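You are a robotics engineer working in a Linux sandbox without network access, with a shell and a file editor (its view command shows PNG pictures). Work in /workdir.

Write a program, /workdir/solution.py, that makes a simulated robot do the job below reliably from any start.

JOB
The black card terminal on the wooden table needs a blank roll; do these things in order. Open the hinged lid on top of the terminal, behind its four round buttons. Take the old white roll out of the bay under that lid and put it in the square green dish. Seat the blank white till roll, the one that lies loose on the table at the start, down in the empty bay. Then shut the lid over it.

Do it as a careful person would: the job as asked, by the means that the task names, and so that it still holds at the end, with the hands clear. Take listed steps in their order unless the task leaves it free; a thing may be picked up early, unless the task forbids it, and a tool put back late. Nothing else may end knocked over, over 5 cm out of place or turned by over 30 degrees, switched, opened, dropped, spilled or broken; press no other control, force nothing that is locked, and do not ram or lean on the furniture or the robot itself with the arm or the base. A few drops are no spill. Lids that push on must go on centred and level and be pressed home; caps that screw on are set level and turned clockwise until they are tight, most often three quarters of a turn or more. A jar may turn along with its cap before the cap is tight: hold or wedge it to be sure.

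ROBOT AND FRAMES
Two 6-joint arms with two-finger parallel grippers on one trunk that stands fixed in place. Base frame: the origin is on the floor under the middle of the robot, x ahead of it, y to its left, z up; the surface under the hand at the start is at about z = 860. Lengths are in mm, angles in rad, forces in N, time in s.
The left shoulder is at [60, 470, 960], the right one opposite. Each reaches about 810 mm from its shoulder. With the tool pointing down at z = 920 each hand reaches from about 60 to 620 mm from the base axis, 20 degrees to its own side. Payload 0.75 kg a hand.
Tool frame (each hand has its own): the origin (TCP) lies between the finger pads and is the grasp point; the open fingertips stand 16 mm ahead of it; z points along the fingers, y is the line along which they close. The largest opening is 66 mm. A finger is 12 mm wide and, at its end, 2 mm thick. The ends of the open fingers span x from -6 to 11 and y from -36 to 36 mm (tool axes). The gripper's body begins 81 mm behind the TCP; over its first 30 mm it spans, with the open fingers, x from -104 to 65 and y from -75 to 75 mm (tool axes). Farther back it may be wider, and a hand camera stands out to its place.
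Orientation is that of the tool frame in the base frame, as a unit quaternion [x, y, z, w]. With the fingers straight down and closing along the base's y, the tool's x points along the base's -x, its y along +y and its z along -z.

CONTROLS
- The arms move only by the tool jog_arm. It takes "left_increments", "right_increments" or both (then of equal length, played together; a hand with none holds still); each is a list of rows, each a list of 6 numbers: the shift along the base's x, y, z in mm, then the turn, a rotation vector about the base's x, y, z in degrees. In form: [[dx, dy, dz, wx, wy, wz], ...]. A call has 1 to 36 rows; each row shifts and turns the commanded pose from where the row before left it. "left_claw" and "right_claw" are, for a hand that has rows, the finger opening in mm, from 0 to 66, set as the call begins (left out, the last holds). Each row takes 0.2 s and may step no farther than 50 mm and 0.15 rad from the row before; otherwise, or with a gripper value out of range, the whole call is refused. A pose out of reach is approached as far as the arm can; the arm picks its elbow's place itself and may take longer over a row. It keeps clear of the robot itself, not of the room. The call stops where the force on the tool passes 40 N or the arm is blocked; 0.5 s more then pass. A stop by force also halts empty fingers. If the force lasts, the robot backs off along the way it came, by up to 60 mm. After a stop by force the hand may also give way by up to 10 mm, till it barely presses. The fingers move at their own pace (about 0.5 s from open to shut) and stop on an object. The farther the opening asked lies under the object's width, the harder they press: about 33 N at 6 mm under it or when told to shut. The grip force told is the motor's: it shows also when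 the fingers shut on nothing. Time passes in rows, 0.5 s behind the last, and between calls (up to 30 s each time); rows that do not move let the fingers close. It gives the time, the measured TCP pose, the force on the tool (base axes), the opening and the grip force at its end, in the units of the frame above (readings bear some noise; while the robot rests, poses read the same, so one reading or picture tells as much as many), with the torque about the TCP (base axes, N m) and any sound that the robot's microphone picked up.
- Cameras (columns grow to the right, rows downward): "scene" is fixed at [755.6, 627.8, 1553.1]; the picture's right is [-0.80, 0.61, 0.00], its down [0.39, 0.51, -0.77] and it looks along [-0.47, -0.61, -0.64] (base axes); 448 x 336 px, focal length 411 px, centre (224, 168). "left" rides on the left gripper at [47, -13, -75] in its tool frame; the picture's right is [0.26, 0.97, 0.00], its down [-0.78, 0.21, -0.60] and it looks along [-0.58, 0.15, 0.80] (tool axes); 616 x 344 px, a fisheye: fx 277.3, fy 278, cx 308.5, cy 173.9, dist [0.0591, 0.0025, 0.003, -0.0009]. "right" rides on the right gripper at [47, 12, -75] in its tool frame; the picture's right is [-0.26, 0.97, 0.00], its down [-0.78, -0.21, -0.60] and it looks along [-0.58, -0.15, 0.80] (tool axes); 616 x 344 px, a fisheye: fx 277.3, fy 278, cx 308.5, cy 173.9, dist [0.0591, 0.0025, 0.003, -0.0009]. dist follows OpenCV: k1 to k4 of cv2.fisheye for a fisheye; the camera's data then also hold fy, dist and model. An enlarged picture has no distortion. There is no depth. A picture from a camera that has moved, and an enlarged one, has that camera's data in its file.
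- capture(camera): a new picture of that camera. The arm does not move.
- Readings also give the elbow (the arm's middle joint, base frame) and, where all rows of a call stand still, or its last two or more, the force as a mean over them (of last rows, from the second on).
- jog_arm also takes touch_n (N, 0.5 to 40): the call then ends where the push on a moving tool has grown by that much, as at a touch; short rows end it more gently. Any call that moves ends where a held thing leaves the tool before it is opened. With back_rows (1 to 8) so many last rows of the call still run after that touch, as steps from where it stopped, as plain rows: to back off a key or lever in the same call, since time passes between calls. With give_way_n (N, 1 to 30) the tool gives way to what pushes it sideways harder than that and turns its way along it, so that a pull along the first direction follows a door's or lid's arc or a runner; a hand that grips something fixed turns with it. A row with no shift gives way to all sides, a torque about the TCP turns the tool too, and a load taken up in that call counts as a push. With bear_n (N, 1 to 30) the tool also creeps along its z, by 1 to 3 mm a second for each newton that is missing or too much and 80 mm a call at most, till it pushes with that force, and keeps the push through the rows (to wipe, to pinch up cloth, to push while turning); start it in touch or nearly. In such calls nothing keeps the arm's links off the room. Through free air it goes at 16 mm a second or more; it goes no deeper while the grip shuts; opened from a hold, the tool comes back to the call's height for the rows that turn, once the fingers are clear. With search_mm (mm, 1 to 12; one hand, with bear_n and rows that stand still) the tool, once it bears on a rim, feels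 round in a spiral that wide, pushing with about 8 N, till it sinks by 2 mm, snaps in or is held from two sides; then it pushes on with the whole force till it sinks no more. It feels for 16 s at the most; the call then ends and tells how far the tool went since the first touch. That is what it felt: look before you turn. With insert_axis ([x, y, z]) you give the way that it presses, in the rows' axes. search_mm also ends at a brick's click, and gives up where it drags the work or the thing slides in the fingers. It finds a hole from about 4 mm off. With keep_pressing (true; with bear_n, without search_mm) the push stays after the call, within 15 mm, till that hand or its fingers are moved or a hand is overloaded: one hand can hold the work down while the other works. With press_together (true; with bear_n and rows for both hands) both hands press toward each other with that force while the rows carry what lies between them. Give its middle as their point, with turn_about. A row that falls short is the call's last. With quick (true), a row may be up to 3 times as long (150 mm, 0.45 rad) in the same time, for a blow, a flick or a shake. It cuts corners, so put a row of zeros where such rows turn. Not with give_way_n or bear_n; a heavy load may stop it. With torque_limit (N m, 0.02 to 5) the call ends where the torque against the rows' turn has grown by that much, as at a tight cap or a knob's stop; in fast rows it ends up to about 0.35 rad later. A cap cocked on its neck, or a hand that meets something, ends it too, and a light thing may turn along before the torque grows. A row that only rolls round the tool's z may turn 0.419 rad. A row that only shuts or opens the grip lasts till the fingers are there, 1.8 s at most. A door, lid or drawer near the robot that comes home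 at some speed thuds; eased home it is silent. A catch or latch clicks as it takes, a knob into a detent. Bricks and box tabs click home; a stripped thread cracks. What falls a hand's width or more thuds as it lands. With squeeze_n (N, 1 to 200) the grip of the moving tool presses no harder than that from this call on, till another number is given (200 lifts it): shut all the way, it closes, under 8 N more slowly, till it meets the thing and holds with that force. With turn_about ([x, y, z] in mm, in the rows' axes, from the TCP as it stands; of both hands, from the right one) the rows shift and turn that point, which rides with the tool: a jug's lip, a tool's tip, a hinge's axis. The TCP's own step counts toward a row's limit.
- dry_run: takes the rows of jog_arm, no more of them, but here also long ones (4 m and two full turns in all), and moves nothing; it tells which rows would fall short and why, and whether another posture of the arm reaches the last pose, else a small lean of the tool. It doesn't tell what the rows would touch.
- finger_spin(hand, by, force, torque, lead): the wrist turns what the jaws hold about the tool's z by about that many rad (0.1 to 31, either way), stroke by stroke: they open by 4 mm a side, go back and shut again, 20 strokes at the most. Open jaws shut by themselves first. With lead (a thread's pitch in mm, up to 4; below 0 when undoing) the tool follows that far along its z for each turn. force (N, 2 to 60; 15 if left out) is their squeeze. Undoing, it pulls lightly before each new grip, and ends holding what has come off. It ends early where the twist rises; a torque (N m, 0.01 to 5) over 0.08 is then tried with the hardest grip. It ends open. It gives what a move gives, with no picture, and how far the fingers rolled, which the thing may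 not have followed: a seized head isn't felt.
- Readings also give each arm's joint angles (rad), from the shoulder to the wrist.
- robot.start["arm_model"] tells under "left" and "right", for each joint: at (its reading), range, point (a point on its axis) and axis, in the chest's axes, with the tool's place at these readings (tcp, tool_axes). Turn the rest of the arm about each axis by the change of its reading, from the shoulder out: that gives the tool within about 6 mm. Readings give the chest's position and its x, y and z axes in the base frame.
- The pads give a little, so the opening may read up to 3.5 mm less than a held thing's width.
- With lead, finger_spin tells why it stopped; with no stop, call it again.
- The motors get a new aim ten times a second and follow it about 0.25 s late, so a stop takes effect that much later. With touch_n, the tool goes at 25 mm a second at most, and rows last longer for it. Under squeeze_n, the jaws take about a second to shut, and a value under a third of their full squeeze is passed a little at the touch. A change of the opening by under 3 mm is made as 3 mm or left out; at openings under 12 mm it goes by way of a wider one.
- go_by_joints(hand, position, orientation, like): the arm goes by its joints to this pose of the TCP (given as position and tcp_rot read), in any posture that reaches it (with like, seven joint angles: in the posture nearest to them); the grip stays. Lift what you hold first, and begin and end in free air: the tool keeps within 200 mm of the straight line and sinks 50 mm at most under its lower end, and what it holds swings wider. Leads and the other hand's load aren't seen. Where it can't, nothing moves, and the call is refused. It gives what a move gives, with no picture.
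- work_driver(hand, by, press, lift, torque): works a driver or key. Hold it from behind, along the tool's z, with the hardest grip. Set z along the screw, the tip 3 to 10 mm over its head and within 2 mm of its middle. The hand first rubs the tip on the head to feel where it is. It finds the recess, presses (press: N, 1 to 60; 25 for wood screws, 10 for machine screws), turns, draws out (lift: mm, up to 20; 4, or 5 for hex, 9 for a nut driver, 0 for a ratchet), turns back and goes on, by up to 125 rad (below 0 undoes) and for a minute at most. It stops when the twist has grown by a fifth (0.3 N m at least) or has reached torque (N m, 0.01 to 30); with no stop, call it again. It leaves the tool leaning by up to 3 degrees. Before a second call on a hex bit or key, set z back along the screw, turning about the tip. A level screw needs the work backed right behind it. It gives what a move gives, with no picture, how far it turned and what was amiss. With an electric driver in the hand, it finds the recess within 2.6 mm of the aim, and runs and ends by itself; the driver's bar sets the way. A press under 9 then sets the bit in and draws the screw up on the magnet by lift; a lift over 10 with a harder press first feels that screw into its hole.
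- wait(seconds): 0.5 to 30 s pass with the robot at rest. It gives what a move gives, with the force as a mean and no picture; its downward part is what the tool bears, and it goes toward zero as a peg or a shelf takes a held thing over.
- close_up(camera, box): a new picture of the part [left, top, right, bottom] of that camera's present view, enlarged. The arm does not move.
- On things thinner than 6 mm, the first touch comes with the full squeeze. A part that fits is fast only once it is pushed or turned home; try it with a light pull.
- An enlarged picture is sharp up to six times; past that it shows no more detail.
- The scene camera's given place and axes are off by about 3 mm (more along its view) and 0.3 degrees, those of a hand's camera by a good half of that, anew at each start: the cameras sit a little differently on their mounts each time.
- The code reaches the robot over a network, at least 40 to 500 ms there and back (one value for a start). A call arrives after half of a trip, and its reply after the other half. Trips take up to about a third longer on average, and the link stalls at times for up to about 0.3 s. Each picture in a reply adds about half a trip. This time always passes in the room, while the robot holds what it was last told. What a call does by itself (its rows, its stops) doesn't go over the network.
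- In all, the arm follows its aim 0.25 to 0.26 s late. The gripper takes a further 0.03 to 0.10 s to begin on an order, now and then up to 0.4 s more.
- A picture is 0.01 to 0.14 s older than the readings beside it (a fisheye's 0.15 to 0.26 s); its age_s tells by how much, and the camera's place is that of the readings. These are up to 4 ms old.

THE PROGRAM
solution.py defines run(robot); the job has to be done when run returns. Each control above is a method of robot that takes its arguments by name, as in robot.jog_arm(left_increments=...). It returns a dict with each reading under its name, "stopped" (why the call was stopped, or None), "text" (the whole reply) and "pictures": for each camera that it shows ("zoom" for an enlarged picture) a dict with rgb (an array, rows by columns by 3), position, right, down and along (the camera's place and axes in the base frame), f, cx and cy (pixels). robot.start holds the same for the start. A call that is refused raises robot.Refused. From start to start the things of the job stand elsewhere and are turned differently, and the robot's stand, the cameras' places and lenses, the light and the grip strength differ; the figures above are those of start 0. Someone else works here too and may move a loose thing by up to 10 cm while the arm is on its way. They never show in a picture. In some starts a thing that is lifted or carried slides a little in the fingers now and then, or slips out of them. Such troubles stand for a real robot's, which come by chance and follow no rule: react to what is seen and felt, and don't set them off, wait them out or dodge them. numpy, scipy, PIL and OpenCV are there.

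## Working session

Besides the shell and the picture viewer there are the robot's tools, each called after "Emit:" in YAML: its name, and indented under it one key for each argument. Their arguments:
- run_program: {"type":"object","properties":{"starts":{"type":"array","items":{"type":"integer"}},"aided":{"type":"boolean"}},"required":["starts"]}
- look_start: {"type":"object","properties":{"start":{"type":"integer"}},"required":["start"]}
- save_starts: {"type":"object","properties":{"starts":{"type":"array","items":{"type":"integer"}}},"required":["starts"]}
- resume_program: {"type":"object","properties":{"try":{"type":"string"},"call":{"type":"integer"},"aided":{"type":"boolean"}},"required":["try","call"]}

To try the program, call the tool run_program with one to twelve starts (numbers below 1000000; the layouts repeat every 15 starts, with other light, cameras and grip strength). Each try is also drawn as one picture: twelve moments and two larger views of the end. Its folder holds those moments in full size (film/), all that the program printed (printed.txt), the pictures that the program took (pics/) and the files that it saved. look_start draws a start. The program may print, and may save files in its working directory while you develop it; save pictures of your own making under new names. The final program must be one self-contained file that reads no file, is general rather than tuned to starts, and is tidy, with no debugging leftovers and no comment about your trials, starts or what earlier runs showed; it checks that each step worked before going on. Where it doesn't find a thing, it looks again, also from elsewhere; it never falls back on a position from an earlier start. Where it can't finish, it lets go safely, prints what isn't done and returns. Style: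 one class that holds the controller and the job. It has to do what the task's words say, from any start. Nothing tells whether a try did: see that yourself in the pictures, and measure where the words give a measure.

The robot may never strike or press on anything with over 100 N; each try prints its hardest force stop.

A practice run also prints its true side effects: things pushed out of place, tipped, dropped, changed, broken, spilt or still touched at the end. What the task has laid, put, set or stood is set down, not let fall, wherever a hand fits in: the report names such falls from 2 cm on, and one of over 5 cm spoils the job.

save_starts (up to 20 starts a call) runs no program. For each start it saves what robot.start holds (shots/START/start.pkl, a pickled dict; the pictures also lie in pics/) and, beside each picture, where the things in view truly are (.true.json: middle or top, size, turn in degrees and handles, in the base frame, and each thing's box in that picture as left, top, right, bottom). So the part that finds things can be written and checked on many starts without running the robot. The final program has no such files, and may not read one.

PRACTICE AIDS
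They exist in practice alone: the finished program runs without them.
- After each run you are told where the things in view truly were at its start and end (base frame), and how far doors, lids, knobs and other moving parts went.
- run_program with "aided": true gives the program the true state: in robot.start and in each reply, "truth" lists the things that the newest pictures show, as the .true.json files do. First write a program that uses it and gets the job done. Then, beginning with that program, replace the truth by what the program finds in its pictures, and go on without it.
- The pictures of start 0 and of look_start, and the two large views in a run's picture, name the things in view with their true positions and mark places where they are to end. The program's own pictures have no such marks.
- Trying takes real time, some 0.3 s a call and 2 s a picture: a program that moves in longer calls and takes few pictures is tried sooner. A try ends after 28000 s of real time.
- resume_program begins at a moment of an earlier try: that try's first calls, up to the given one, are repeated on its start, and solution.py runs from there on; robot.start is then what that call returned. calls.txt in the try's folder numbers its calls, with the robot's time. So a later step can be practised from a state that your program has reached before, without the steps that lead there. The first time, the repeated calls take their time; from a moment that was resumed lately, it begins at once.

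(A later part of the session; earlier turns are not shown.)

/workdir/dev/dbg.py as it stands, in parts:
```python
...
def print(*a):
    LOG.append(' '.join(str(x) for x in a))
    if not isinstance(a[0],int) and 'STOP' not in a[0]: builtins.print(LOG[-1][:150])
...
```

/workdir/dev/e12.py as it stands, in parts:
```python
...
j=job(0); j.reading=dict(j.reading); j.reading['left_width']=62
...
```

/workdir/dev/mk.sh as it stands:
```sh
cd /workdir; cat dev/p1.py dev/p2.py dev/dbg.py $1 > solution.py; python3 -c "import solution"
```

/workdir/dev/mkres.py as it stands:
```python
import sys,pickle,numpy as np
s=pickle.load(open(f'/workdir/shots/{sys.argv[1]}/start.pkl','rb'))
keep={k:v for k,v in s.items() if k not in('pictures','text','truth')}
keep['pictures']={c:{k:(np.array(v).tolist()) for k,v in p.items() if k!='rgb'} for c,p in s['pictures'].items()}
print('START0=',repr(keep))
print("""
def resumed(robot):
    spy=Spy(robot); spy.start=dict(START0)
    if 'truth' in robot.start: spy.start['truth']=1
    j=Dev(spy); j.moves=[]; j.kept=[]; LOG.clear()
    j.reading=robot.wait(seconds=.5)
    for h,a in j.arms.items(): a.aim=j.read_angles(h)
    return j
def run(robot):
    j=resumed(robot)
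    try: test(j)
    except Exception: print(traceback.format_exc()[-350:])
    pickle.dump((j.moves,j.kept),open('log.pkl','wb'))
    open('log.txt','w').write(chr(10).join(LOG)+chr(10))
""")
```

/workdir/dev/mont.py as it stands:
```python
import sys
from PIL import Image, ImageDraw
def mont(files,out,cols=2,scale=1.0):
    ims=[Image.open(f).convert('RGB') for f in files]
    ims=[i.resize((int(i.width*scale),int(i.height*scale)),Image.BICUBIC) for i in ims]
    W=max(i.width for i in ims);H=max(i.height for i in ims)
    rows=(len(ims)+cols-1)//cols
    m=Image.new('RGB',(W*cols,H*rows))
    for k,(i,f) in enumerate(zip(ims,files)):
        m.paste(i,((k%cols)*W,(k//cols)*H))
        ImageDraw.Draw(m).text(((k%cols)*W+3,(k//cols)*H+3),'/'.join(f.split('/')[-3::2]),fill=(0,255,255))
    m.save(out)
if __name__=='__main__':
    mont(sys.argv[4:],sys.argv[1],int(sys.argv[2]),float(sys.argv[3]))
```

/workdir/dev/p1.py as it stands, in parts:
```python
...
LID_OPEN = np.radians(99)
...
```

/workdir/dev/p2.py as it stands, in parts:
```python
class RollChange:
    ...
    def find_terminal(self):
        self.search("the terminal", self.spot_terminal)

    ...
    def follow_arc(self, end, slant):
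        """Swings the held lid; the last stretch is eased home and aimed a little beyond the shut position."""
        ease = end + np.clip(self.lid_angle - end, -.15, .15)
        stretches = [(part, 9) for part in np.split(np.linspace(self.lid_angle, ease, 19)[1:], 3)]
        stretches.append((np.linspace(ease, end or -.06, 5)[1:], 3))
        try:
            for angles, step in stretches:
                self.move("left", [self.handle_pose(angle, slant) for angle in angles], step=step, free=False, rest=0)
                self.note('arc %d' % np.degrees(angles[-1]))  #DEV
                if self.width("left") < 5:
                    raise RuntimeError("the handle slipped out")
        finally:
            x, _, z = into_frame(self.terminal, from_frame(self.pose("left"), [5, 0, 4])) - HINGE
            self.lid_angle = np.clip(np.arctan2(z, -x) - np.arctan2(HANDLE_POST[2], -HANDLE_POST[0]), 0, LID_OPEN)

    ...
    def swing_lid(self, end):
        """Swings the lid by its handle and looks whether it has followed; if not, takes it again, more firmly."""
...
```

```bash
cd /workdir; cat runs/015_start4/log.txt | cut -c1-200; ls runs/015_start4/pics | grep png | tr '\n' ' '
```

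```text
2 terminal [503.3 -31.6 858. ] 0.1 226 0.97
4 terminal [503.3 -31.8 857.8] 0.1 226 0.97
4 lid [95.5 98. ] 0.31 0.22
5 lid state [-329.9  276.4  279.1] F [-0.1, 0.1, 0.0] w 65.9 (97.4, [426.0, -80.0], -90.0, '')
8 sight left dp [ 1.4 -8.  -2.8] dR [ 1.8 -0.1 -1.5] [180.0, 0.94]
12 at handle [ 83.7  48.7 183.7] F [-22.4, 13.1, 1.0] w 39.9 (97.4, [426.0, -80.0], -90.0, '')
15 handle width 13.4
17 arc 66 [ 40.4  47.8 187.8] F [20.0, -11.9, -2.8] w 7.1 (68.0, [426.0, -80.0], -90.0, '')
21 arc 37 [ -0.   48.8 167.7] F [23.1, -14.1, -3.5] w 7.1 (38.1, [426.0, -80.0], -90.0, '')
25 arc 8 [-26.   50.  134.5] F [23.5, -16.2, -5.1] w 7.1 (11.8, [425.0, -78.0], -89.0, '')
29 arc -3 [-33.3  51.7 117.8] F [-2.4, 1.1, -0.3] w 7.4 (0.1, [424.0, -76.0], -89.0, '')
37 terminal [500.4 -26.9 857.1] 1.3 226 0.97
37 lid [0. 1.] 0.46 0.21
38 lid state [-320.   276.5  279.9] F [6.1, -9.6, 9.4] w 65.9 (-0.0, [424.0, -76.0], -89.0, '')
177_zoom.png 179_scene.png 180_zoom.png 181_scene.png 182_zoom.png 183_scene.png 186_left.png 191_scene.png 192_left.png 193_zoom.png 196_scene.png 197_left.png 198_zoom.png 200_scene.png 201_left.png 202_zoom.png 204_scene.png 205_left.png 206_zoom.png 208_scene.png 209_left.png 210_zoom.png 215_scene.png 216_zoom.png 217_scene.png 
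```

```bash
cd /workdir; cd runs/015_start4/pics; python3 ../../../dev/mont.py ../../../m.png 2 1 192_left.png 201_left.png 205_left.png 209_left.png 206_zoom.png 210_zoom.png
```

```text
(no output)
```

View /workdir/m.png

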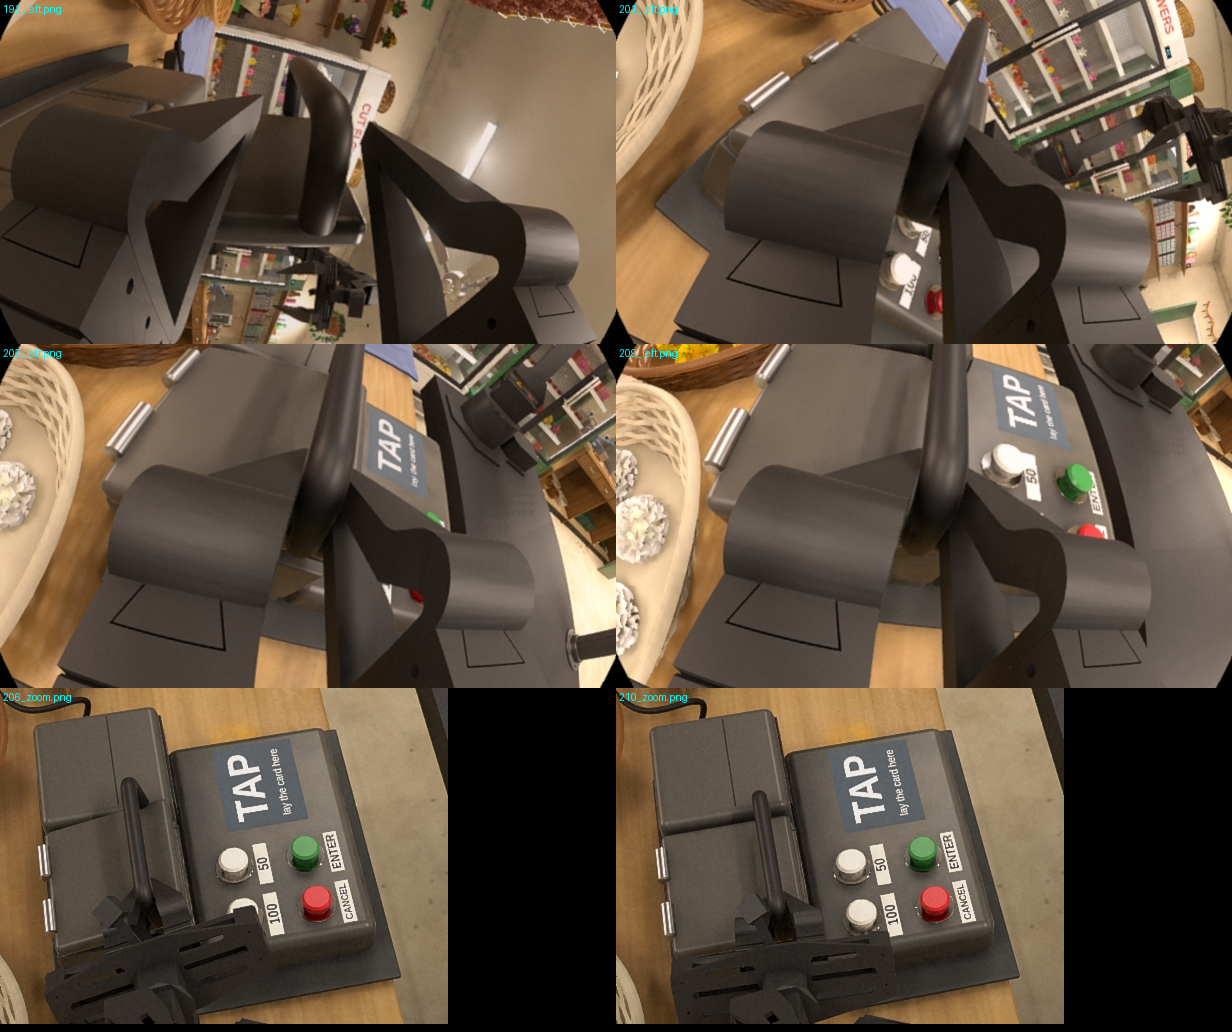

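```bash
cd /workdir; python3 dev/mkres.py 4 > dev/r.py; cat >> dev/r.py <<'E'
def test(j):
    j.lid_angle=np.radians(95.5)
    old=j.note
    def note(tag,*a):
        old(tag,*a)
        if tag.startswith('arc') or tag=='at handle': print(0,'   sag',(j.arms['left'].sag*1e3).round(),j.arms['left'].play)
    j.note=note
    j.find_terminal(); j.swing_lid(0)
    j.swing_lid(LID_OPEN); j.swing_lid(0)
E
python3 - <<'E'
p=open('/workdir/dev/p2.py').read()
p=p.replace("for angle in angles], step=step, free=False, rest=0)","for angle in angles], step=step, free=step > 3, rest=0)")
p=p.replace("end or -.06, 5)","end or -.11, 6)")
open('/workdir/dev/p2.py','w').write(p)
E
sh dev/mk.sh dev/r.py
```

```text
(no output)
```

Emit:
resume_program:
  try: "013_start4"
  call: 147
  aided: true

```text
start 4: the program ran to its end; ended at 427 s after 79 calls; force stops 0; side effects: none; picture: runs/016_start4/film.png
truly, at the start (base frame, mm): card terminal lid middle [494.0, -23.0, 962.0], turned to -0.0 degrees (shut 0.0, open 100.0); foam dish middle [416.0, 208.0, 877.0], turned 138.0 degrees; till roll middle [316.0, -349.0, 880.0], turned 152.0 degrees; card terminal enter button middle [345.0, -50.0, 921.0], slid to -0.0 (shut 0.0, open 6.0); card terminal cancel button middle [345.0, 0.0, 921.0], slid to -0.0 (shut 0.0, open 6.0); card terminal fifty button middle [405.0, -50.0, 921.0], slid to -0.0 (shut 0.0, open 6.0); card terminal hundred button middle [405.0, 0.0, 921.0], slid to -0.0 (shut 0.0, open 6.0); card terminal middle [425.0, -80.0, 915.0], turned -90.0 degrees; marigold head middle [399.0, 350.0, 874.0], turned 90.0 degrees; card terminal cord middle [546.0, -260.0, 898.0]; card terminal plug middle [530.0, -320.0, 881.0], turned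 90.0 degrees; marigold head middle [379.0, 440.0, 874.0], turned 140.0 degrees
truly, at the end (base frame, mm): card terminal lid middle [492.0, -10.0, 962.0], turned to -0.0 degrees (shut 0.0, open 100.0); till roll middle [416.0, 205.0, 884.0], turned 11.0 degrees; foam dish middle [419.0, 206.0, 877.0], turned 138.0 degrees; till roll middle [495.0, -10.0, 918.0], turned 135.0 degrees; card terminal enter button middle [344.0, -42.0, 921.0], slid to -0.0 (shut 0.0, open 6.0); marigold head middle [399.0, 350.0, 874.0], turned 90.0 degrees; card terminal cancel button middle [342.0, 8.0, 921.0], slid to -0.0 (shut 0.0, open 6.0); card terminal fifty button middle [403.0, -39.0, 921.0], slid to -0.0 (shut 0.0, open 6.0); marigold head middle [379.0, 440.0, 874.0], turned 140.0 degrees; card terminal hundred button middle [402.0, 11.0, 921.0], slid to -0.0 (shut 0.0, open 6.0); card terminal middle [425.0, -69.0, 915.0], turned -88.0 degrees; marigold head middle [400.0, 530.0, 874.0], turned -170.0 degrees; card terminal plug middle [530.0, -320.0, 881.0], turned 90.0 degrees
truly, parts that move: card terminal lid turns from 0 (shut) to 100 (open) degrees: -0 at the start, -0 to 98.2 on the way, -0 at the end; card terminal enter button slides from 0 (shut) to 6 (open) mm: -0 at the start, -0 to -0 on the way, -0 at the end; card terminal cancel button slides from 0 (shut) to 6 (open) mm: -0 at the start, -0 to -0 on the way, -0 at the end; card terminal fifty button slides from 0 (shut) to 6 (open) mm: -0 at the start, -0 to -0 on the way, -0 at the end; card terminal hundred button slides from 0 (shut) to 6 (open) mm: -0 at the start, -0 to -0 on the way, -0 at the end; garland table tissue drawer slides from 0 (shut) to 330 (open) mm: 0 at the start, 0 to 0 on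 the way, 0 at the end
  SOUND 22 heard: thud
  SOUND 73 heard: thud
```

```bash
cd /workdir; cat runs/016_start4/log.txt | cut -c1-200 | grep -v terminal
```

```text
4 lid [95.5 98. ] 0.31 0.22
5 lid state [-329.9  276.4  279.1] F [-0.1, 0.1, 0.0] w 65.9 (97.4, [426.0, -80.0], -90.0, '')
8 sight left dp [ 1.7 -8.  -3. ] dR [ 1.8 -0.  -1.5] [176.0, 0.91]
12 at handle [ 84.   48.6 183.9] F [-22.9, 13.1, 0.5] w 39.9 (97.4, [426.0, -80.0], -90.0, '')
0    sag [  3. -30.  15.  30.  -8. -22.] [ 1.  1. -1. -1. -1.  1.]
13 handle width 12.9
15 arc 66 [ 39.1  48.  187.1] F [21.6, -11.4, -1.5] w 7.1 (67.3, [426.0, -80.0], -90.0, '')
0    sag [ -1. -29.   9.  32.  -4. -40.] [ 1. -1.  1. -1. -1. -1.]
17 arc 37 [ -0.   48.9 166.6] F [23.4, -15.2, -5.8] w 7.1 (37.7, [426.0, -80.0], -90.0, '')
0    sag [ -7. -37.  -0.  28.   5. -29.] [ 1. -1.  1. -1. -1. -1.]
19 arc 8 [-25.1  52.8 137.2] F [21.6, -16.8, -9.1] w 7.8 (13.2, [425.0, -76.0], -89.0, '')
0    sag [ -5. -42.  -6.  28.  11. -50.] [ 1. -1.  1. -1. -1. -1.]
21 arc -6 [-31.6  54.1 124.6] F [-3.8, 3.3, -2.4] w 11.6 (3.6, [424.0, -75.0], -89.0, '')
0    sag [ -5. -42.  -6.  28.  11. -50.] [ 1.   1.  -0.2 -1.  -1.  -1. ]
  SOUND 22 heard: thud
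26 lid [0. 1.] 0.47 0.21
27 lid state [-318.7  276.   279.9] F [6.0, -10.3, 9.0] w 65.7 (-0.0, [424.0, -75.0], -89.0, '')
29 lid [0. 1.] 0.48 0.19
30 lid state [-318.7  275.9  279.9] F [6.0, -10.3, 9.0] w 65.7 (-0.0, [424.0, -75.0], -89.0, '')
33 sight left dp [ 1.4 -8.3 -3. ] dR [ 1.6  0.  -1.6] [177.0, 0.93]
37 at handle [-31.   52.2 131.4] F [-15.5, 10.6, -1.1] w 39.6 (-0.0, [424.0, -75.0], -89.0, '')
0    sag [ -1. -17.  -0.  25.   3. -26.] [ 1.   1.  -1.   0.9 -1.   1. ]
38 handle width 11.3
40 arc 30 [ -8.2  52.  167. ] F [-13.6, 9.5, 0.3] w 12.3 (28.5, [424.0, -75.0], -89.0, '')
0    sag [  2. -19.   3.  35.  -9.   1.] [-1.  1. -1.  1.  1.  1.]
42 arc 60 [ 33.9  50.8 186.2] F [-21.8, 12.0, -1.5] w 8.8 (63.2, [424.0, -75.0], -89.0, '')
0    sag [  4. -23.   2.  30.  -6. -13.] [-1.  1. -1.  1.  1.  1.]
44 arc 90 [ 73.8  47.9 188.2] F [-26.8, 13.6, 2.1] w 8.5 (89.0, [426.0, -75.0], -89.0, '')
0    sag [  2. -24.   5.  25. -21. -30.] [-1.  1. -1.  1.  1.  1.]
46 arc 99 [ 86.5  47.  184.9] F [-27.6, 12.5, 3.6] w 10.1 (97.8, [426.0, -75.0], -89.0, '')
0    sag [  2. -24.   5.  25. -21. -30.] [-1.  1. -1.  1.  1.  1.]
52 lid [96.8 98. ] 0.31 0.22
53 lid state [-325.3  275.4  282.6] F [7.0, -9.9, 10.3] w 65.9 (97.9, [426.0, -75.0], -89.0, '')
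55 lid [96.8 98. ] 0.3 0.22
56 lid state [-325.3  275.3  282.6] F [7.0, -9.9, 10.3] w 65.9 (97.9, [426.0, -75.0], -89.0, '')
59 sight left dp [ 2.1 -8.8 -2.6] dR [ 1.7  0.1 -1.7] [171.0, 0.9]
63 at handle [ 84.7  49.4 182.6] F [-22.2, 12.5, 0.0] w 40.0 (97.9, [426.0, -75.0], -89.0, '')
0    sag [  0. -29.   9.  16.  -1. -16.] [ 1.  1. -1. -1. -1.  1.]
64 handle width 12.3
66 arc 67 [ 40.4  47.7 187.5] F [21.7, -11.1, 0.6] w 7.1 (68.0, [426.0, -75.0], -89.0, '')
0    sag [ -3. -34.  13.  25.  -6. -42.] [ 1. -1.  1. -1. -1. -1.]
68 arc 37 [  0.3  48.1 166.5] F [24.2, -16.9, -1.4] w 6.9 (37.9, [426.0, -75.0], -89.0, '')
0    sag [ -9. -44.   8.  27.   2. -34.] [ 1. -1.  1. -1. -1. -1.]
70 arc 8 [-26.1  53.7 134.7] F [19.7, -15.5, -5.2] w 6.9 (12.5, [425.0, -69.0], -88.0, '')
0    sag [ -7. -50.   1.  37.   4. -50.] [ 1.  -0.9  1.  -1.  -1.  -1. ]
72 arc -6 [-30.4  53.8 126.1] F [-7.0, 5.9, -0.5] w 12.0 (5.4, [425.0, -69.0], -88.0, '')
0    sag [ -7. -50.   1.  37.   4. -50.] [ 1.   1.  -0.4 -1.  -1.  -1. ]
  SOUND 73 heard: thud
77 lid [0. 1.] 0.48 0.19
78 lid state [-314.2  275.8  279.8] F [6.9, -8.0, 7.9] w 65.9 (-0.0, [425.0, -69.0], -88.0, '')
```

```bash
cd /workdir; sed -i 's/step=step, free=step > 3, rest=0)/step=step, free=False, rest=0)/' dev/p2.py; sh dev/mk.sh
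```

```text
(no output)
```

Emit:
run_program:
  starts: [1,8,9,12]

```text
start 1: the program ran to its end; ended at 339 s after 194 calls; force stops 0; side effects: none; picture: runs/017_start1/film.png
truly, at the start (base frame, mm): card terminal lid middle [494.0, 26.0, 962.0], turned to -0.0 degrees (shut 0.0, open 100.0); foam dish middle [400.0, 197.0, 877.0], turned -91.0 degrees; till roll middle [397.0, -297.0, 880.0], turned -97.0 degrees; card terminal cancel button middle [345.0, 50.0, 921.0], slid to -0.0 (shut 0.0, open 6.0); card terminal enter button middle [345.0, 0.0, 921.0], slid to -0.0 (shut 0.0, open 6.0); card terminal hundred button middle [405.0, 50.0, 921.0], slid to -0.0 (shut 0.0, open 6.0); card terminal fifty button middle [405.0, 0.0, 921.0], slid to -0.0 (shut 0.0, open 6.0); card terminal middle [425.0, -30.0, 915.0], turned -90.0 degrees; card terminal cord middle [546.0, -210.0, 898.0]; card terminal plug middle [530.0, -270.0, 881.0], turned 90.0 degrees; marigold head middle [399.0, 400.0, 874.0], turned 90.0 degrees
truly, at the end (base frame, mm): card terminal lid middle [487.0, 36.0, 962.0], turned to -0.0 degrees (shut 0.0, open 100.0); till roll middle [403.0, 193.0, 884.0], turned -35.0 degrees; foam dish middle [400.0, 197.0, 877.0], turned -91.0 degrees; till roll middle [493.0, 34.0, 918.0], turned -13.0 degrees; card terminal cancel button middle [337.0, 53.0, 921.0], slid to -0.0 (shut 0.0, open 6.0); card terminal enter button middle [339.0, 3.0, 921.0], slid to -0.0 (shut 0.0, open 6.0); card terminal hundred button middle [397.0, 56.0, 921.0], slid to -0.0 (shut 0.0, open 6.0); marigold head middle [399.0, 400.0, 874.0], turned 90.0 degrees; card terminal fifty button middle [399.0, 6.0, 921.0], slid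 to -0.0 (shut 0.0, open 6.0); card terminal middle [420.0, -23.0, 915.0], turned -88.0 degrees; card terminal plug middle [530.0, -270.0, 881.0], turned 91.0 degrees; card terminal cord middle [546.0, -205.0, 898.0]
truly, parts that move: card terminal lid turns from 0 (shut) to 100 (open) degrees: -0 at the start, -0 to 100 on the way, -0 at the end; card terminal cancel button slides from 0 (shut) to 6 (open) mm: -0 at the start, -0 to -0 on the way, -0 at the end; card terminal enter button slides from 0 (shut) to 6 (open) mm: -0 at the start, -0 to -0 on the way, -0 at the end; card terminal hundred button slides from 0 (shut) to 6 (open) mm: -0 at the start, -0 to -0 on the way, -0 at the end; card terminal fifty button slides from 0 (shut) to 6 (open) mm: -0 at the start, -0 to -0 on the way, -0 at the end; garland table tissue drawer slides from 0 (shut) to 330 (open) mm: 0 at the start, 0 to 0 on the way, 0 at the end; garland table hook drawer slides from 0 (shut) to 330 (open) mm: 0 at the start, 0 to 0 on the way, 0 at the end
Trouble with the roll: stopped in row 7 (left hand): the held thing left the tool; the commanded pose is now the measured one
Trouble with the roll: the roll has been moved
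Done: the old roll is in the dish, the blank one is in the bay, and the lid is shut.

start 8: the program ran to its end; ended at 287 s after 158 calls; force stops 0; side effects: none; picture: runs/017_start8/film.png
truly, at the start (base frame, mm): card terminal lid middle [544.0, 76.0, 962.0], turned to -0.0 degrees (shut 0.0, open 100.0); foam dish middle [469.0, 283.0, 877.0], turned -35.0 degrees; till roll middle [430.0, -204.0, 880.0], turned 115.0 degrees; card terminal cancel button middle [395.0, 100.0, 921.0], slid to -0.0 (shut 0.0, open 6.0); card terminal enter button middle [395.0, 50.0, 921.0], slid to -0.0 (shut 0.0, open 6.0); card terminal hundred button middle [455.0, 100.0, 921.0], slid to -0.0 (shut 0.0, open 6.0); card terminal fifty button middle [455.0, 50.0, 921.0], slid to -0.0 (shut 0.0, open 6.0); microfibre cloth middle [489.0, -479.0, 863.0], its own corners [[663.0, -639.0, 863.0], [648.0, -317.0, 863.0], [326.0, -325.0, 861.0], [340.0, -648.0, 863.0]], 100% lying open; card terminal middle [475.0, 20.0, 915.0], turned -90.0 degrees
truly, at the end (base frame, mm): card terminal lid middle [546.0, 76.0, 962.0], turned to -0.0 degrees (shut 0.0, open 100.0); till roll middle [470.0, 280.0, 884.0], turned -14.0 degrees; foam dish middle [469.0, 283.0, 877.0], turned -35.0 degrees; till roll middle [551.0, 76.0, 918.0], turned 143.0 degrees; card terminal roll bay top [548.0, 75.0, 898.0], turned -90.0 degrees; card terminal cancel button middle [396.0, 100.0, 921.0], slid to -0.0 (shut 0.0, open 6.0); card terminal enter button middle [396.0, 50.0, 921.0], slid to -0.0 (shut 0.0, open 6.0); card terminal hundred button middle [456.0, 100.0, 921.0], slid to -0.0 (shut 0.0, open 6.0); card terminal fifty button middle [456.0, 50.0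, 921.0], slid to -0.0 (shut 0.0, open 6.0)
truly, parts that move: card terminal lid turns from 0 (shut) to 100 (open) degrees: -0 at the start, -0 to 100 on the way, -0 at the end; card terminal cancel button slides from 0 (shut) to 6 (open) mm: -0 at the start, -0 to -0 on the way, -0 at the end; card terminal enter button slides from 0 (shut) to 6 (open) mm: -0 at the start, -0 to -0 on the way, -0 at the end; card terminal hundred button slides from 0 (shut) to 6 (open) mm: -0 at the start, -0 to -0 on the way, -0 at the end; card terminal fifty button slides from 0 (shut) to 6 (open) mm: -0 at the start, -0 to -0 on the way, -0 at the end; garland table tissue drawer slides from 0 (shut) to 330 (open) mm: 0 at the start, 0 to 0 on the way, 0 at the end; garland table hook drawer slides from 0 (shut) to 330 (open) mm: 0 at the start, 0 to 0 on the way, 0 at the end
Done: the old roll is in the dish, the blank one is in the bay, and the lid is shut.

start 9: the program ran to its end; ended at 269 s after 128 calls; force stops 0; side effects: none; picture: runs/017_start9/film.png
truly, at the start (base frame, mm): card terminal lid middle [494.0, -23.0, 962.0], turned to -0.0 degrees (shut 0.0, open 100.0); foam dish middle [458.0, 217.0, 877.0], turned 145.0 degrees; till roll middle [417.0, -278.0, 880.0], turned 12.0 degrees; card terminal enter button middle [345.0, -50.0, 921.0], slid to -0.0 (shut 0.0, open 6.0); card terminal cancel button middle [345.0, 0.0, 921.0], slid to -0.0 (shut 0.0, open 6.0); card terminal fifty button middle [405.0, -50.0, 921.0], slid to -0.0 (shut 0.0, open 6.0); card terminal hundred button middle [405.0, 0.0, 921.0], slid to -0.0 (shut 0.0, open 6.0); card terminal middle [425.0, -80.0, 915.0], turned -90.0 degrees; marigold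 head middle [399.0, 350.0, 874.0], turned 90.0 degrees; card terminal cord middle [546.0, -260.0, 898.0]; card terminal plug middle [530.0, -320.0, 881.0], turned 90.0 degrees
truly, at the end (base frame, mm): card terminal lid middle [493.0, -21.0, 962.0], turned to -0.0 degrees (shut 0.0, open 100.0); till roll middle [462.0, 218.0, 884.0], turned 13.0 degrees; foam dish middle [458.0, 216.0, 877.0], turned 145.0 degrees; till roll middle [499.0, -23.0, 918.0], turned 25.0 degrees; card terminal enter button middle [344.0, -49.0, 921.0], slid to -0.0 (shut 0.0, open 6.0); card terminal cancel button middle [344.0, 1.0, 921.0], slid to -0.0 (shut 0.0, open 6.0); marigold head middle [399.0, 350.0, 874.0], turned 90.0 degrees; card terminal fifty button middle [404.0, -49.0, 921.0], slid to -0.0 (shut 0.0, open 6.0); card terminal hundred button middle [404.0, 1.0, 921.0], slid to -0.0 (shut 0.0, open 6.0); card terminal middle [425.0, -78.0, 915.0], turned -90.0 degrees; marigold head middle [379.0, 440.0, 874.0], turned 140.0 degrees; card terminal plug middle [530.0, -320.0, 881.0], turned 90.0 degrees; card terminal cord middle [546.0, -259.0, 898.0]
truly, parts that move: card terminal lid turns from 0 (shut) to 100 (open) degrees: -0 at the start, -0 to 99.5 on the way, -0 at the end; card terminal enter button slides from 0 (shut) to 6 (open) mm: -0 at the start, -0 to -0 on the way, -0 at the end; card terminal cancel button slides from 0 (shut) to 6 (open) mm: -0 at the start, -0 to -0 on the way, -0 at the end; card terminal fifty button slides from 0 (shut) to 6 (open) mm: -0 at the start, -0 to -0 on the way, -0 at the end; card terminal hundred button slides from 0 (shut) to 6 (open) mm: -0 at the start, -0 to -0 on the way, -0 at the end; garland table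 tissue drawer slides from 0 (shut) to 330 (open) mm: 0 at the start, 0 to 0 on the way, 0 at the end; garland table hook drawer slides from 0 (shut) to 330 (open) mm: 0 at the start, 0 to 0 on the way, 0 at the end
  SOUND 118 heard: thud
Done: the old roll is in the dish, the blank one is in the bay, and the lid is shut.

start 12: the program ran to its end; ended at 272 s after 159 calls; force stops 0; side effects: none; picture: runs/017_start12/film.png
truly, at the start (base frame, mm): card terminal lid middle [494.0, 126.0, 962.0], turned to -0.0 degrees (shut 0.0, open 100.0); foam dish middle [467.0, 359.0, 877.0], turned 39.0 degrees; till roll middle [406.0, -156.0, 880.0], turned -79.0 degrees; card terminal cancel button middle [345.0, 150.0, 921.0], slid to -0.0 (shut 0.0, open 6.0); card terminal enter button middle [345.0, 100.0, 921.0], slid to -0.0 (shut 0.0, open 6.0); card terminal hundred button middle [405.0, 150.0, 921.0], slid to -0.0 (shut 0.0, open 6.0); card terminal fifty button middle [405.0, 100.0, 921.0], slid to -0.0 (shut 0.0, open 6.0); microfibre cloth middle [439.0, -429.0, 863.0], its own corners [[613.0, -589.0, 863.0], [598.0, -267.0, 863.0], [276.0, -275.0, 861.0], [290.0, -598.0, 863.0]], 100% lying open; card terminal middle [425.0, 70.0, 915.0], turned -90.0 degrees; marigold head middle [399.0, 500.0, 874.0], turned 90.0 degrees
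truly, at the end (base frame, mm): card terminal lid middle [488.0, 136.0, 962.0], turned to -0.0 degrees (shut 0.0, open 100.0); till roll middle [466.0, 356.0, 884.0], turned -14.0 degrees; foam dish middle [469.0, 359.0, 877.0], turned 39.0 degrees; till roll middle [487.0, 133.0, 918.0], turned -41.0 degrees; card terminal cancel button middle [338.0, 153.0, 921.0], slid to -0.0 (shut 0.0, open 6.0); card terminal enter button middle [340.0, 103.0, 921.0], slid to -0.0 (shut 0.0, open 6.0); card terminal hundred button middle [398.0, 156.0, 921.0], slid to -0.0 (shut 0.0, open 6.0); card terminal fifty button middle [400.0, 106.0, 921.0], slid to -0.0 (shut 0.0, open 6.0); card terminal middle [421.0, 77.0, 915.0], turned -88.0 degrees; marigold head middle [399.0, 500.0, 874.0], turned 90.0 degrees; microfibre cloth middle [439.0, -429.0, 863.0], its own corners [[613.0, -589.0, 863.0], [598.0, -267.0, 863.0], [276.0, -275.0, 861.0], [290.0, -598.0, 863.0]], 100% lying open; card terminal plug middle [530.0, -170.0, 881.0], turned 90.0 degrees
truly, parts that move: card terminal lid turns from 0 (shut) to 100 (open) degrees: -0 at the start, -0 to 98.7 on the way, -0 at the end; card terminal cancel button slides from 0 (shut) to 6 (open) mm: -0 at the start, -0 to -0 on the way, -0 at the end; card terminal enter button slides from 0 (shut) to 6 (open) mm: -0 at the start, -0 to -0 on the way, -0 at the end; card terminal hundred button slides from 0 (shut) to 6 (open) mm: -0 at the start, -0 to -0 on the way, -0 at the end; card terminal fifty button slides from 0 (shut) to 6 (open) mm: -0 at the start, -0 to -0 on the way, -0 at the end; garland table tissue drawer slides from 0 (shut) to 330 (open) mm: 0 at the start, 0 to 0 on the way, 0 at the end; garland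 table hook drawer slides from 0 (shut) to 330 (open) mm: 0 at the start, 0 to 0 on the way, 0 at the end
Done: the old roll is in the dish, the blank one is in the bay, and the lid is shut.
```

```bash
cd /workdir; cat > dev/sum.sh <<'E'
for d in "$@"; do echo "== $d"; grep -E "^[0-9]+ (lid \[|plan|down|set \[.*\] \[|held|handle w|arc -)|STOP|Trouble|SOUND|Stopped" $d/log.txt | cut -c1-110; done
E
sh dev/sum.sh runs/017_start8 runs/017_start9 runs/017_start12; tail -n +19 runs/017_start1/log.txt | cut -c1-150 | grep -v -E "terminal|dish \["
```

```text
== runs/017_start8
9 lid [0. 1.] 0.6 0.33
16 handle width 8.6
26 lid [ 93.3 100. ] 0.35 0.59
31 plan left dish [27. 27. -6.] 50.0 0.1
47 down [-1.9  2.  -2.3] [-23.2, 23.0, -5.5]
54 held left True [-1.  -0.6  0.3] [-0. -0.  0.] 48.6
59 set [ 2.  -0.4  0.3] [2.9, -3.1, 11.9]
72 plan right shelf [21. 21. 36.] 50.0 13.3
85 down [ 0.3 -0.3  0.7] [2.1, 2.2, 5.8]
90 held right True [-0.7 -2.3 -0.1] [ 0.1 -0.  -0. ] 47.8
95 set [1.3 1.1 0.5] [3.4, 2.5, 9.5]
103 plan left bay [ 24.  24. -54.] 50.0 -1.3
117 down [-0.3  0.2 -1.2] [-2.6, 3.7, 2.0]
122 held left True [-0.7 -0.7 -0.1] [ 0.2  0.1 -0.1] 48.9
127 set [-1.2 -0.9  0.4] [-6.1, 5.0, 5.4]
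137 lid [100. 100.] 0.59 0.33
144 handle width 13.3
148 arc -6 [-31.9  52.3 140.8] F [-6.4, 8.2, 10.7] w 12.5 
153 lid [5.7 1. ] 0.59 0.59
== runs/017_start9
9 lid [ 0. -1.] 0.59 0.45
16 handle width 8.5
26 lid [ 91.7 100. ] 0.19 0.47
31 plan left dish [ 30.  30. -42.] 50.0 -3.7
48 down [-0.  -0.9  2.5] [12.9, -14.4, 2.8]
55 held left True [-0.5 -0.3 -0.3] [ 0.2 -0.  -0.1] 47.4
60 set [ 0.6 -1.5  0.8] [3.9, -2.3, 12.3]
73 plan right bay [21. 21. 30.] 50.0 -3.6
86 down [-1.1 -0.3 -1. ] [2.6, 2.1, 6.1]
91 held right True [ 0.2  0.5 -0.1] [ 0.   0.1 -0. ] 47.6
96 set [0.2 2.4 2.2] [15.6, 16.5, 16.6]
106 lid [100. 100.] 0.48 0.22
114 handle width 12.9
  SOUND 118 heard: thud
118 arc -6 [-31.8  52.3 141.8] F [-9.1, 12.6, 9.8] w 12.1 
123 lid [ 6.3 -1. ] 0.54 0.61
== runs/017_start12
10 lid [ 0. -3.] 0.54 0.43
17 handle width 10.7
27 lid [97.4 99. ] 0.37 0.29
32 plan left dish [27. 27. -6.] 50.0 -0.2
47 down [-0.5  0.2 -0.8] [1.5, -3.1, 5.5]
54 held left True [-0.4  1.3  0.3] [-0.2  0.2  0.1] 48.5
59 set [2.7 0.  2.1] [2.1, -1.0, 14.5]
72 plan right shelf [21. 21. 42.] 50.0 13.2
87 down [-3.4 -3.8 -2.3] [11.2, 10.7, -4.0]
92 held right True [ 0.4 -0.1  0.3] [ 0.3  0.1 -0.1] 49.0
97 set [0.9 1.5 1.2] [3.9, 11.5, 12.9]
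105 plan left bay [ 24.  24. -54.] 50.0 -0.7
118 down [-1.6  1.4 -1.7] [2.3, -1.4, 6.4]
123 held left True [-1.2  1.3 -0.1] [-0.1  0.   0. ] 48.6
128 set [ 0.3 -0.7  1.5] [9.5, -8.4, 16.3]
138 lid [97.4 99. ] 0.39 0.29
145 handle width 14.7
149 arc -6 [-36.   52.2 116.1] F [4.7, 0.3, 3.8] w 9.0 
154 lid [ 0. -2.] 0.51 0.4
31 spot scene 40.0 [498.7  19.7 938. ] (array([-0.3,  0.2,  1.1]), [0.0, 0.0, 1.0])
33 sight left dp [ 1.7 -4.7  2.3] dR [-2.1  2.1  1.6] [188.0, 0.96]
36 roll left [-1.7 -1.1  2.8] [0.01, -0.0, 1.0]
39 roll left [-0.2 -0.5 -0.4] [0.0, -0.0, 1.0]
42 roll left [0.2 0.1 0. ] [-0.0, 0.0, 1.0]
43 above [-2.7  0.2 -2.3] [-2.1 -1.3 80.5]
46 down [-0.1  0.2 -1.7] [-5.7, 4.1, 2.6]
48 lifted [-38.3  21.  152.9] F [14.7, -20.7, 4.4] w 48.5 
53 held left True [-1.   1.   0.7] [-0.4  0.1  0.3] 48.5
58 set [ 0.6 -1.5 -0.3] [1.6, -0.6, 11.2]
58 set [-98.3 167.1  49. ] F [1.6, -0.6, 11.2] w 48.5 
66 spot scene 40.0 [402.7 186.4 900. ] (array([ 0.8, -0.2,  1.3]), [0.0, 0.0, 1.0])
71 spot scene 40.0 [ 397.4 -303.5  900. ] (array([0. , 0.2, 0.5]), [-0.0, 0.0, 1.0])
71 plan right shelf [12. 12. 24.] 50.0 13.8
73 sight right dp [0.9 1.4 3.4] dR [-0.  -2.3  3. ] [188.0, 0.99]
76 roll right [-1.9  5.   2.6] [-0.0, -0.01, 1.0]
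79 roll right [ 0.2 -0.6 -0.1] [-0.0, 0.0, 1.0]
82 roll right [ 0.3  0.  -0.1] [0.0, -0.0, 1.0]
83 above [0.3 0.  0.3] [-101.9 -318.6   42.4]
84 down [-1.6 -0.9  0.1] [1.3, 1.5, 5.0]
86 lifted [ -93.6 -315.4  112.5] F [1.3, -0.2, -8.6] w 48.8 
89 held right True [-0.2 -0.6 -0.4] [ 0.1  0.3 -0. ] 48.8
94 set [0.1 1.6 2.6] [4.4, 8.7, 16.2]
94 set [-133.8  -87.9   92. ] F [4.4, 8.7, 16.2] w 48.8 
102 spot scene 40.0 [363.5 -70.7 951.2] (array([-0.1,  0.3,  0.2]), [0.0, 0.0, 1.0])
102 plan left bay [ 30.  30. -60.] 50.0 -2.0
104 sight left dp [ 1.9 -4.6  2.3] dR [-2.1  2.2  1.5] [143.0, 0.8]
107 roll left [ 0.3 -0.3 -2.2] [-0.0, -0.0, 1.0]
110 roll left [-0.2 -0.  -0.4] [0.0, 0.0, 1.0]
113 roll left [-0.5  0.1 -0. ] [-0.0, 0.0, 1.0]
114 above [-2.5 -1.  -2.3] [-135.3  -90.6   88.5]
115 down [-0.7  0.7  1.4] [0.9, -3.8, 6.9]
117 lifted [-135.2  -90.2  139.7] F [-0.1, 3.5, -10.1] w 48.5 
  STOP 118 stopped in row 7 (left hand): the held thing left the tool; the commanded pose is now the measured one [] [6.7, -13.3, 7.4] [-1.3, -2.0, -3
Trouble with the roll: stopped in row 7 (left hand): the held thing left the tool; the commanded pose is now the measured one
124 spot scene 40.0 [391.3 -38.3 951.2] (array([ 0.3, -0.2,  1. ]), [0.0, 0.0, 1.0])
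124 plan left bay [ 30.  30. -54.] 50.0 -2.0
126 sight left dp [ 1.9 -5.2  2.2] dR [-2.1  2.1  1.6] [144.0, 0.8]
129 roll left [-0.  -1.7 -2.1] [-0.0, 0.0, 1.0]
132 roll left [ -2.7 -51.   -0.1] [0.0, -0.0, 1.0]
Trouble with the roll: the roll has been moved
140 spot scene 40.0 [389.  -89.2 951.2] (array([ 0.2, -0.5,  0.8]), [0.0, 0.0, 1.0])
140 plan left bay [ 30.  30. -54.] 50.0 -2.1
142 sight left dp [ 1.8 -4.5  1.9] dR [-2.1  2.1  1.5] [159.0, 0.86]
145 roll left [-0.1 -0.8 -2.2] [-0.0, -0.0, 1.0]
148 roll left [-0.3  0.4 -0.6] [0.0, 0.0, 1.0]
151 roll left [-0.4 -0.  -0.2] [-0.0, 0.0, 1.0]
152 above [-0.4 -0.2  0.1] [-110.  -110.5   88.2]
153 down [0.4 0.7 1.1] [8.1, -14.9, 4.7]
155 lifted [-111.1 -110.2  143.4] F [-13.6, 27.3, -9.9] w 48.8 
158 held left True [-0.7  1.2  0.3] [ 0.1  0.4 -0. ] 48.5
163 set [ 0.9 -1.2  1.6] [5.4, -11.0, 13.0]
163 set [-1.4 -2.1 87.4] F [5.4, -11.0, 13.0] w 48.5 
171 spot scene 40.0 [499.7  18.7 938. ] (array([0.9, 1.4, 1.3]), [0.0, 0.0, 1.0])
173 lid [ 95.5 100. ] 0.52 0.41
173 lid state [-320.5  219.9  288.5] F [6.5, -9.8, 7.7] w 65.9 
176 sight left dp [ 6.8 -1.7  6. ] dR [-2.   1.1  2.1] [180.0, 0.9]
179 at handle [ 83.3  50.1 183.2] F [-18.3, 8.3, 2.1] w 40.0 
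180 handle width 12.9
181 arc 66 [ 40.6  51.  187. ] F [20.7, -4.4, -2.9] w 10.4 
182 arc 37 [  1.1  52.7 171.7] F [20.0, -5.9, -3.2] w 9.6 
183 arc 8 [-26.9  54.5 138.2] F [22.4, -8.6, -5.0] w 9.2 
184 arc -6 [-33.2  54.6 122.5] F [2.0, 2.7, 3.3] w 9.2 
189 lid [ 0. -1.] 0.53 0.34
189 lid state [-308.9  222.   281.2] F [5.8, -9.5, 7.8] w 65.9 
194 spot scene 40.0 [403.5 186.2 900. ] (array([0. , 0. , 1.4]), [0.0, 0.0, 1.0])
Done: the old roll is in the dish, the blank one is in the bay, and the lid is shut.
```

```bash
cd /workdir; for s in 8 9 12; do grep -E "handle|arc|lid \[|sight left dp" runs/017_start$s/log.txt | awk 'NR<10 || NR>11' | cut -c1-120; echo; done; ls runs/017_start9/film
```

```text
9 lid [0. 1.] 0.6 0.33
12 sight left dp [17.5 -0.8 11. ] dR [-3.1  1.1  5. ] [127.0, 0.92]
15 at handle [-31.1  51.7 128.9] F [-16.7, 7.8, 0.1] w 40.0 
16 handle width 8.6
17 arc 30 [-10.2  48.4 166.4] F [-19.2, 3.3, -2.6] w 10.4 
18 arc 60 [ 27.7  44.1 185.7] F [-21.6, 3.1, -2.1] w 8.6 
19 arc 90 [ 68.5  40.  187.8] F [-30.3, 6.1, 2.7] w 8.6 
20 arc 99 [ 80.   39.  184.3] F [-32.0, 5.0, 3.9] w 10.1 
26 lid [ 93.3 100. ] 0.35 0.59
137 lid [100. 100.] 0.59 0.33
140 sight left dp [15.4 -2.  11.1] dR [-3.1  0.6  5.1] [178.0, 0.94]
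143 at handle [ 89.7  49.4 180.3] F [-26.5, 9.5, 1.2] w 39.8 
144 handle width 13.3
145 arc 69 [ 45.   51.8 195. ] F [25.8, -5.0, -0.1] w 13.0 
146 arc 39 [  1.3  53.8 183.4] F [19.9, -0.8, 2.3] w 14.6 
147 arc 8 [-29.3  54.7 152.3] F [5.3, 5.4, 6.3] w 12.7 
148 arc -6 [-31.9  52.3 140.8] F [-6.4, 8.2, 10.7] w 12.5 
153 lid [5.7 1. ] 0.59 0.59

9 lid [ 0. -1.] 0.59 0.45
12 sight left dp [-2.7 13.   7.9] dR [-1.3 -2.4  2.1] [196.0, 0.98]
15 at handle [-31.5  53.3 129.9] F [-13.9, 11.1, 0.4] w 40.0 
16 handle width 8.5
17 arc 30 [-11.2  49.6 167.4] F [-17.2, 8.4, -0.3] w 9.9 
18 arc 60 [ 25.9  46.2 187.9] F [-22.2, 8.5, -0.7] w 8.2 
19 arc 90 [ 66.8  43.5 191.7] F [-26.1, 8.3, 4.1] w 8.2 
20 arc 99 [ 79.5  42.9 188.6] F [-26.5, 8.8, 6.2] w 9.4 
26 lid [ 91.7 100. ] 0.19 0.47
109 sight left dp [-2.7 12.9  9.1] dR [-1.4 -2.4  1.9] [178.0, 0.92]
113 at handle [ 89.5  48.8 179.2] F [-1.6, 1.1, -6.4] w 39.4 
114 handle width 12.9
115 arc 69 [ 45.6  52.2 198.9] F [20.8, -8.1, 1.7] w 12.9 
116 arc 39 [  1.3  53.5 186.1] F [15.1, -2.7, 1.9] w 14.5 
117 arc 8 [-30.6  53.3 150.9] F [7.3, 2.0, 3.6] w 12.8 
118 arc -6 [-31.8  52.3 141.8] F [-9.1, 12.6, 9.8] w 12.1 
123 lid [ 6.3 -1. ] 0.54 0.61

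10 lid [ 0. -3.] 0.54 0.43
13 sight left dp [ -3.4 -14.6  -8.4] dR [ 3.1  1.1 -3.6] [177.0, 0.93]
16 at handle [-30.   50.8 129.4] F [-11.8, 5.4, 1.0] w 40.0 
17 handle width 10.7
18 arc 30 [ -7.1  53.  166.4] F [-15.3, 4.8, 0.2] w 11.3 
19 arc 60 [ 32.3  53.2 185.6] F [-7.5, 3.9, 0.1] w 9.1 
20 arc 90 [ 74.6  54.5 185.9] F [-25.3, 8.2, 2.9] w 10.8 
21 arc 99 [ 86.3  53.8 182.2] F [-23.7, 9.4, 3.8] w 12.1 
27 lid [97.4 99. ] 0.37 0.29
138 lid [97.4 99. ] 0.39 0.29
141 sight left dp [ -3.5 -16.   -8.3] dR [ 3.   1.1 -3.8] [177.0, 0.97]
144 at handle [ 87.4  47.9 183.8] F [-19.1, 3.8, 2.2] w 39.6 
145 handle width 14.7
146 arc 67 [ 40.1  46.4 185.9] F [14.1, -5.9, -4.1] w 7.0 
147 arc 38 [ -0.2  48.1 166. ] F [23.1, -7.1, -7.0] w 7.2 
148 arc 8 [-28.8  51.  132.8] F [23.5, -7.4, -9.5] w 7.3 
149 arc -6 [-36.   52.2 116.1] F [4.7, 0.3, 3.8] w 9.0 
154 lid [ 0. -2.] 0.51 0.4

00_0s.png
01_10s.png
02_50s.png
03_74s.png
04_84s.png
05_107s.png
06_139s.png
07_142s.png
08_184s.png
09_201s.png
10_266s.png
11_269s.png
```

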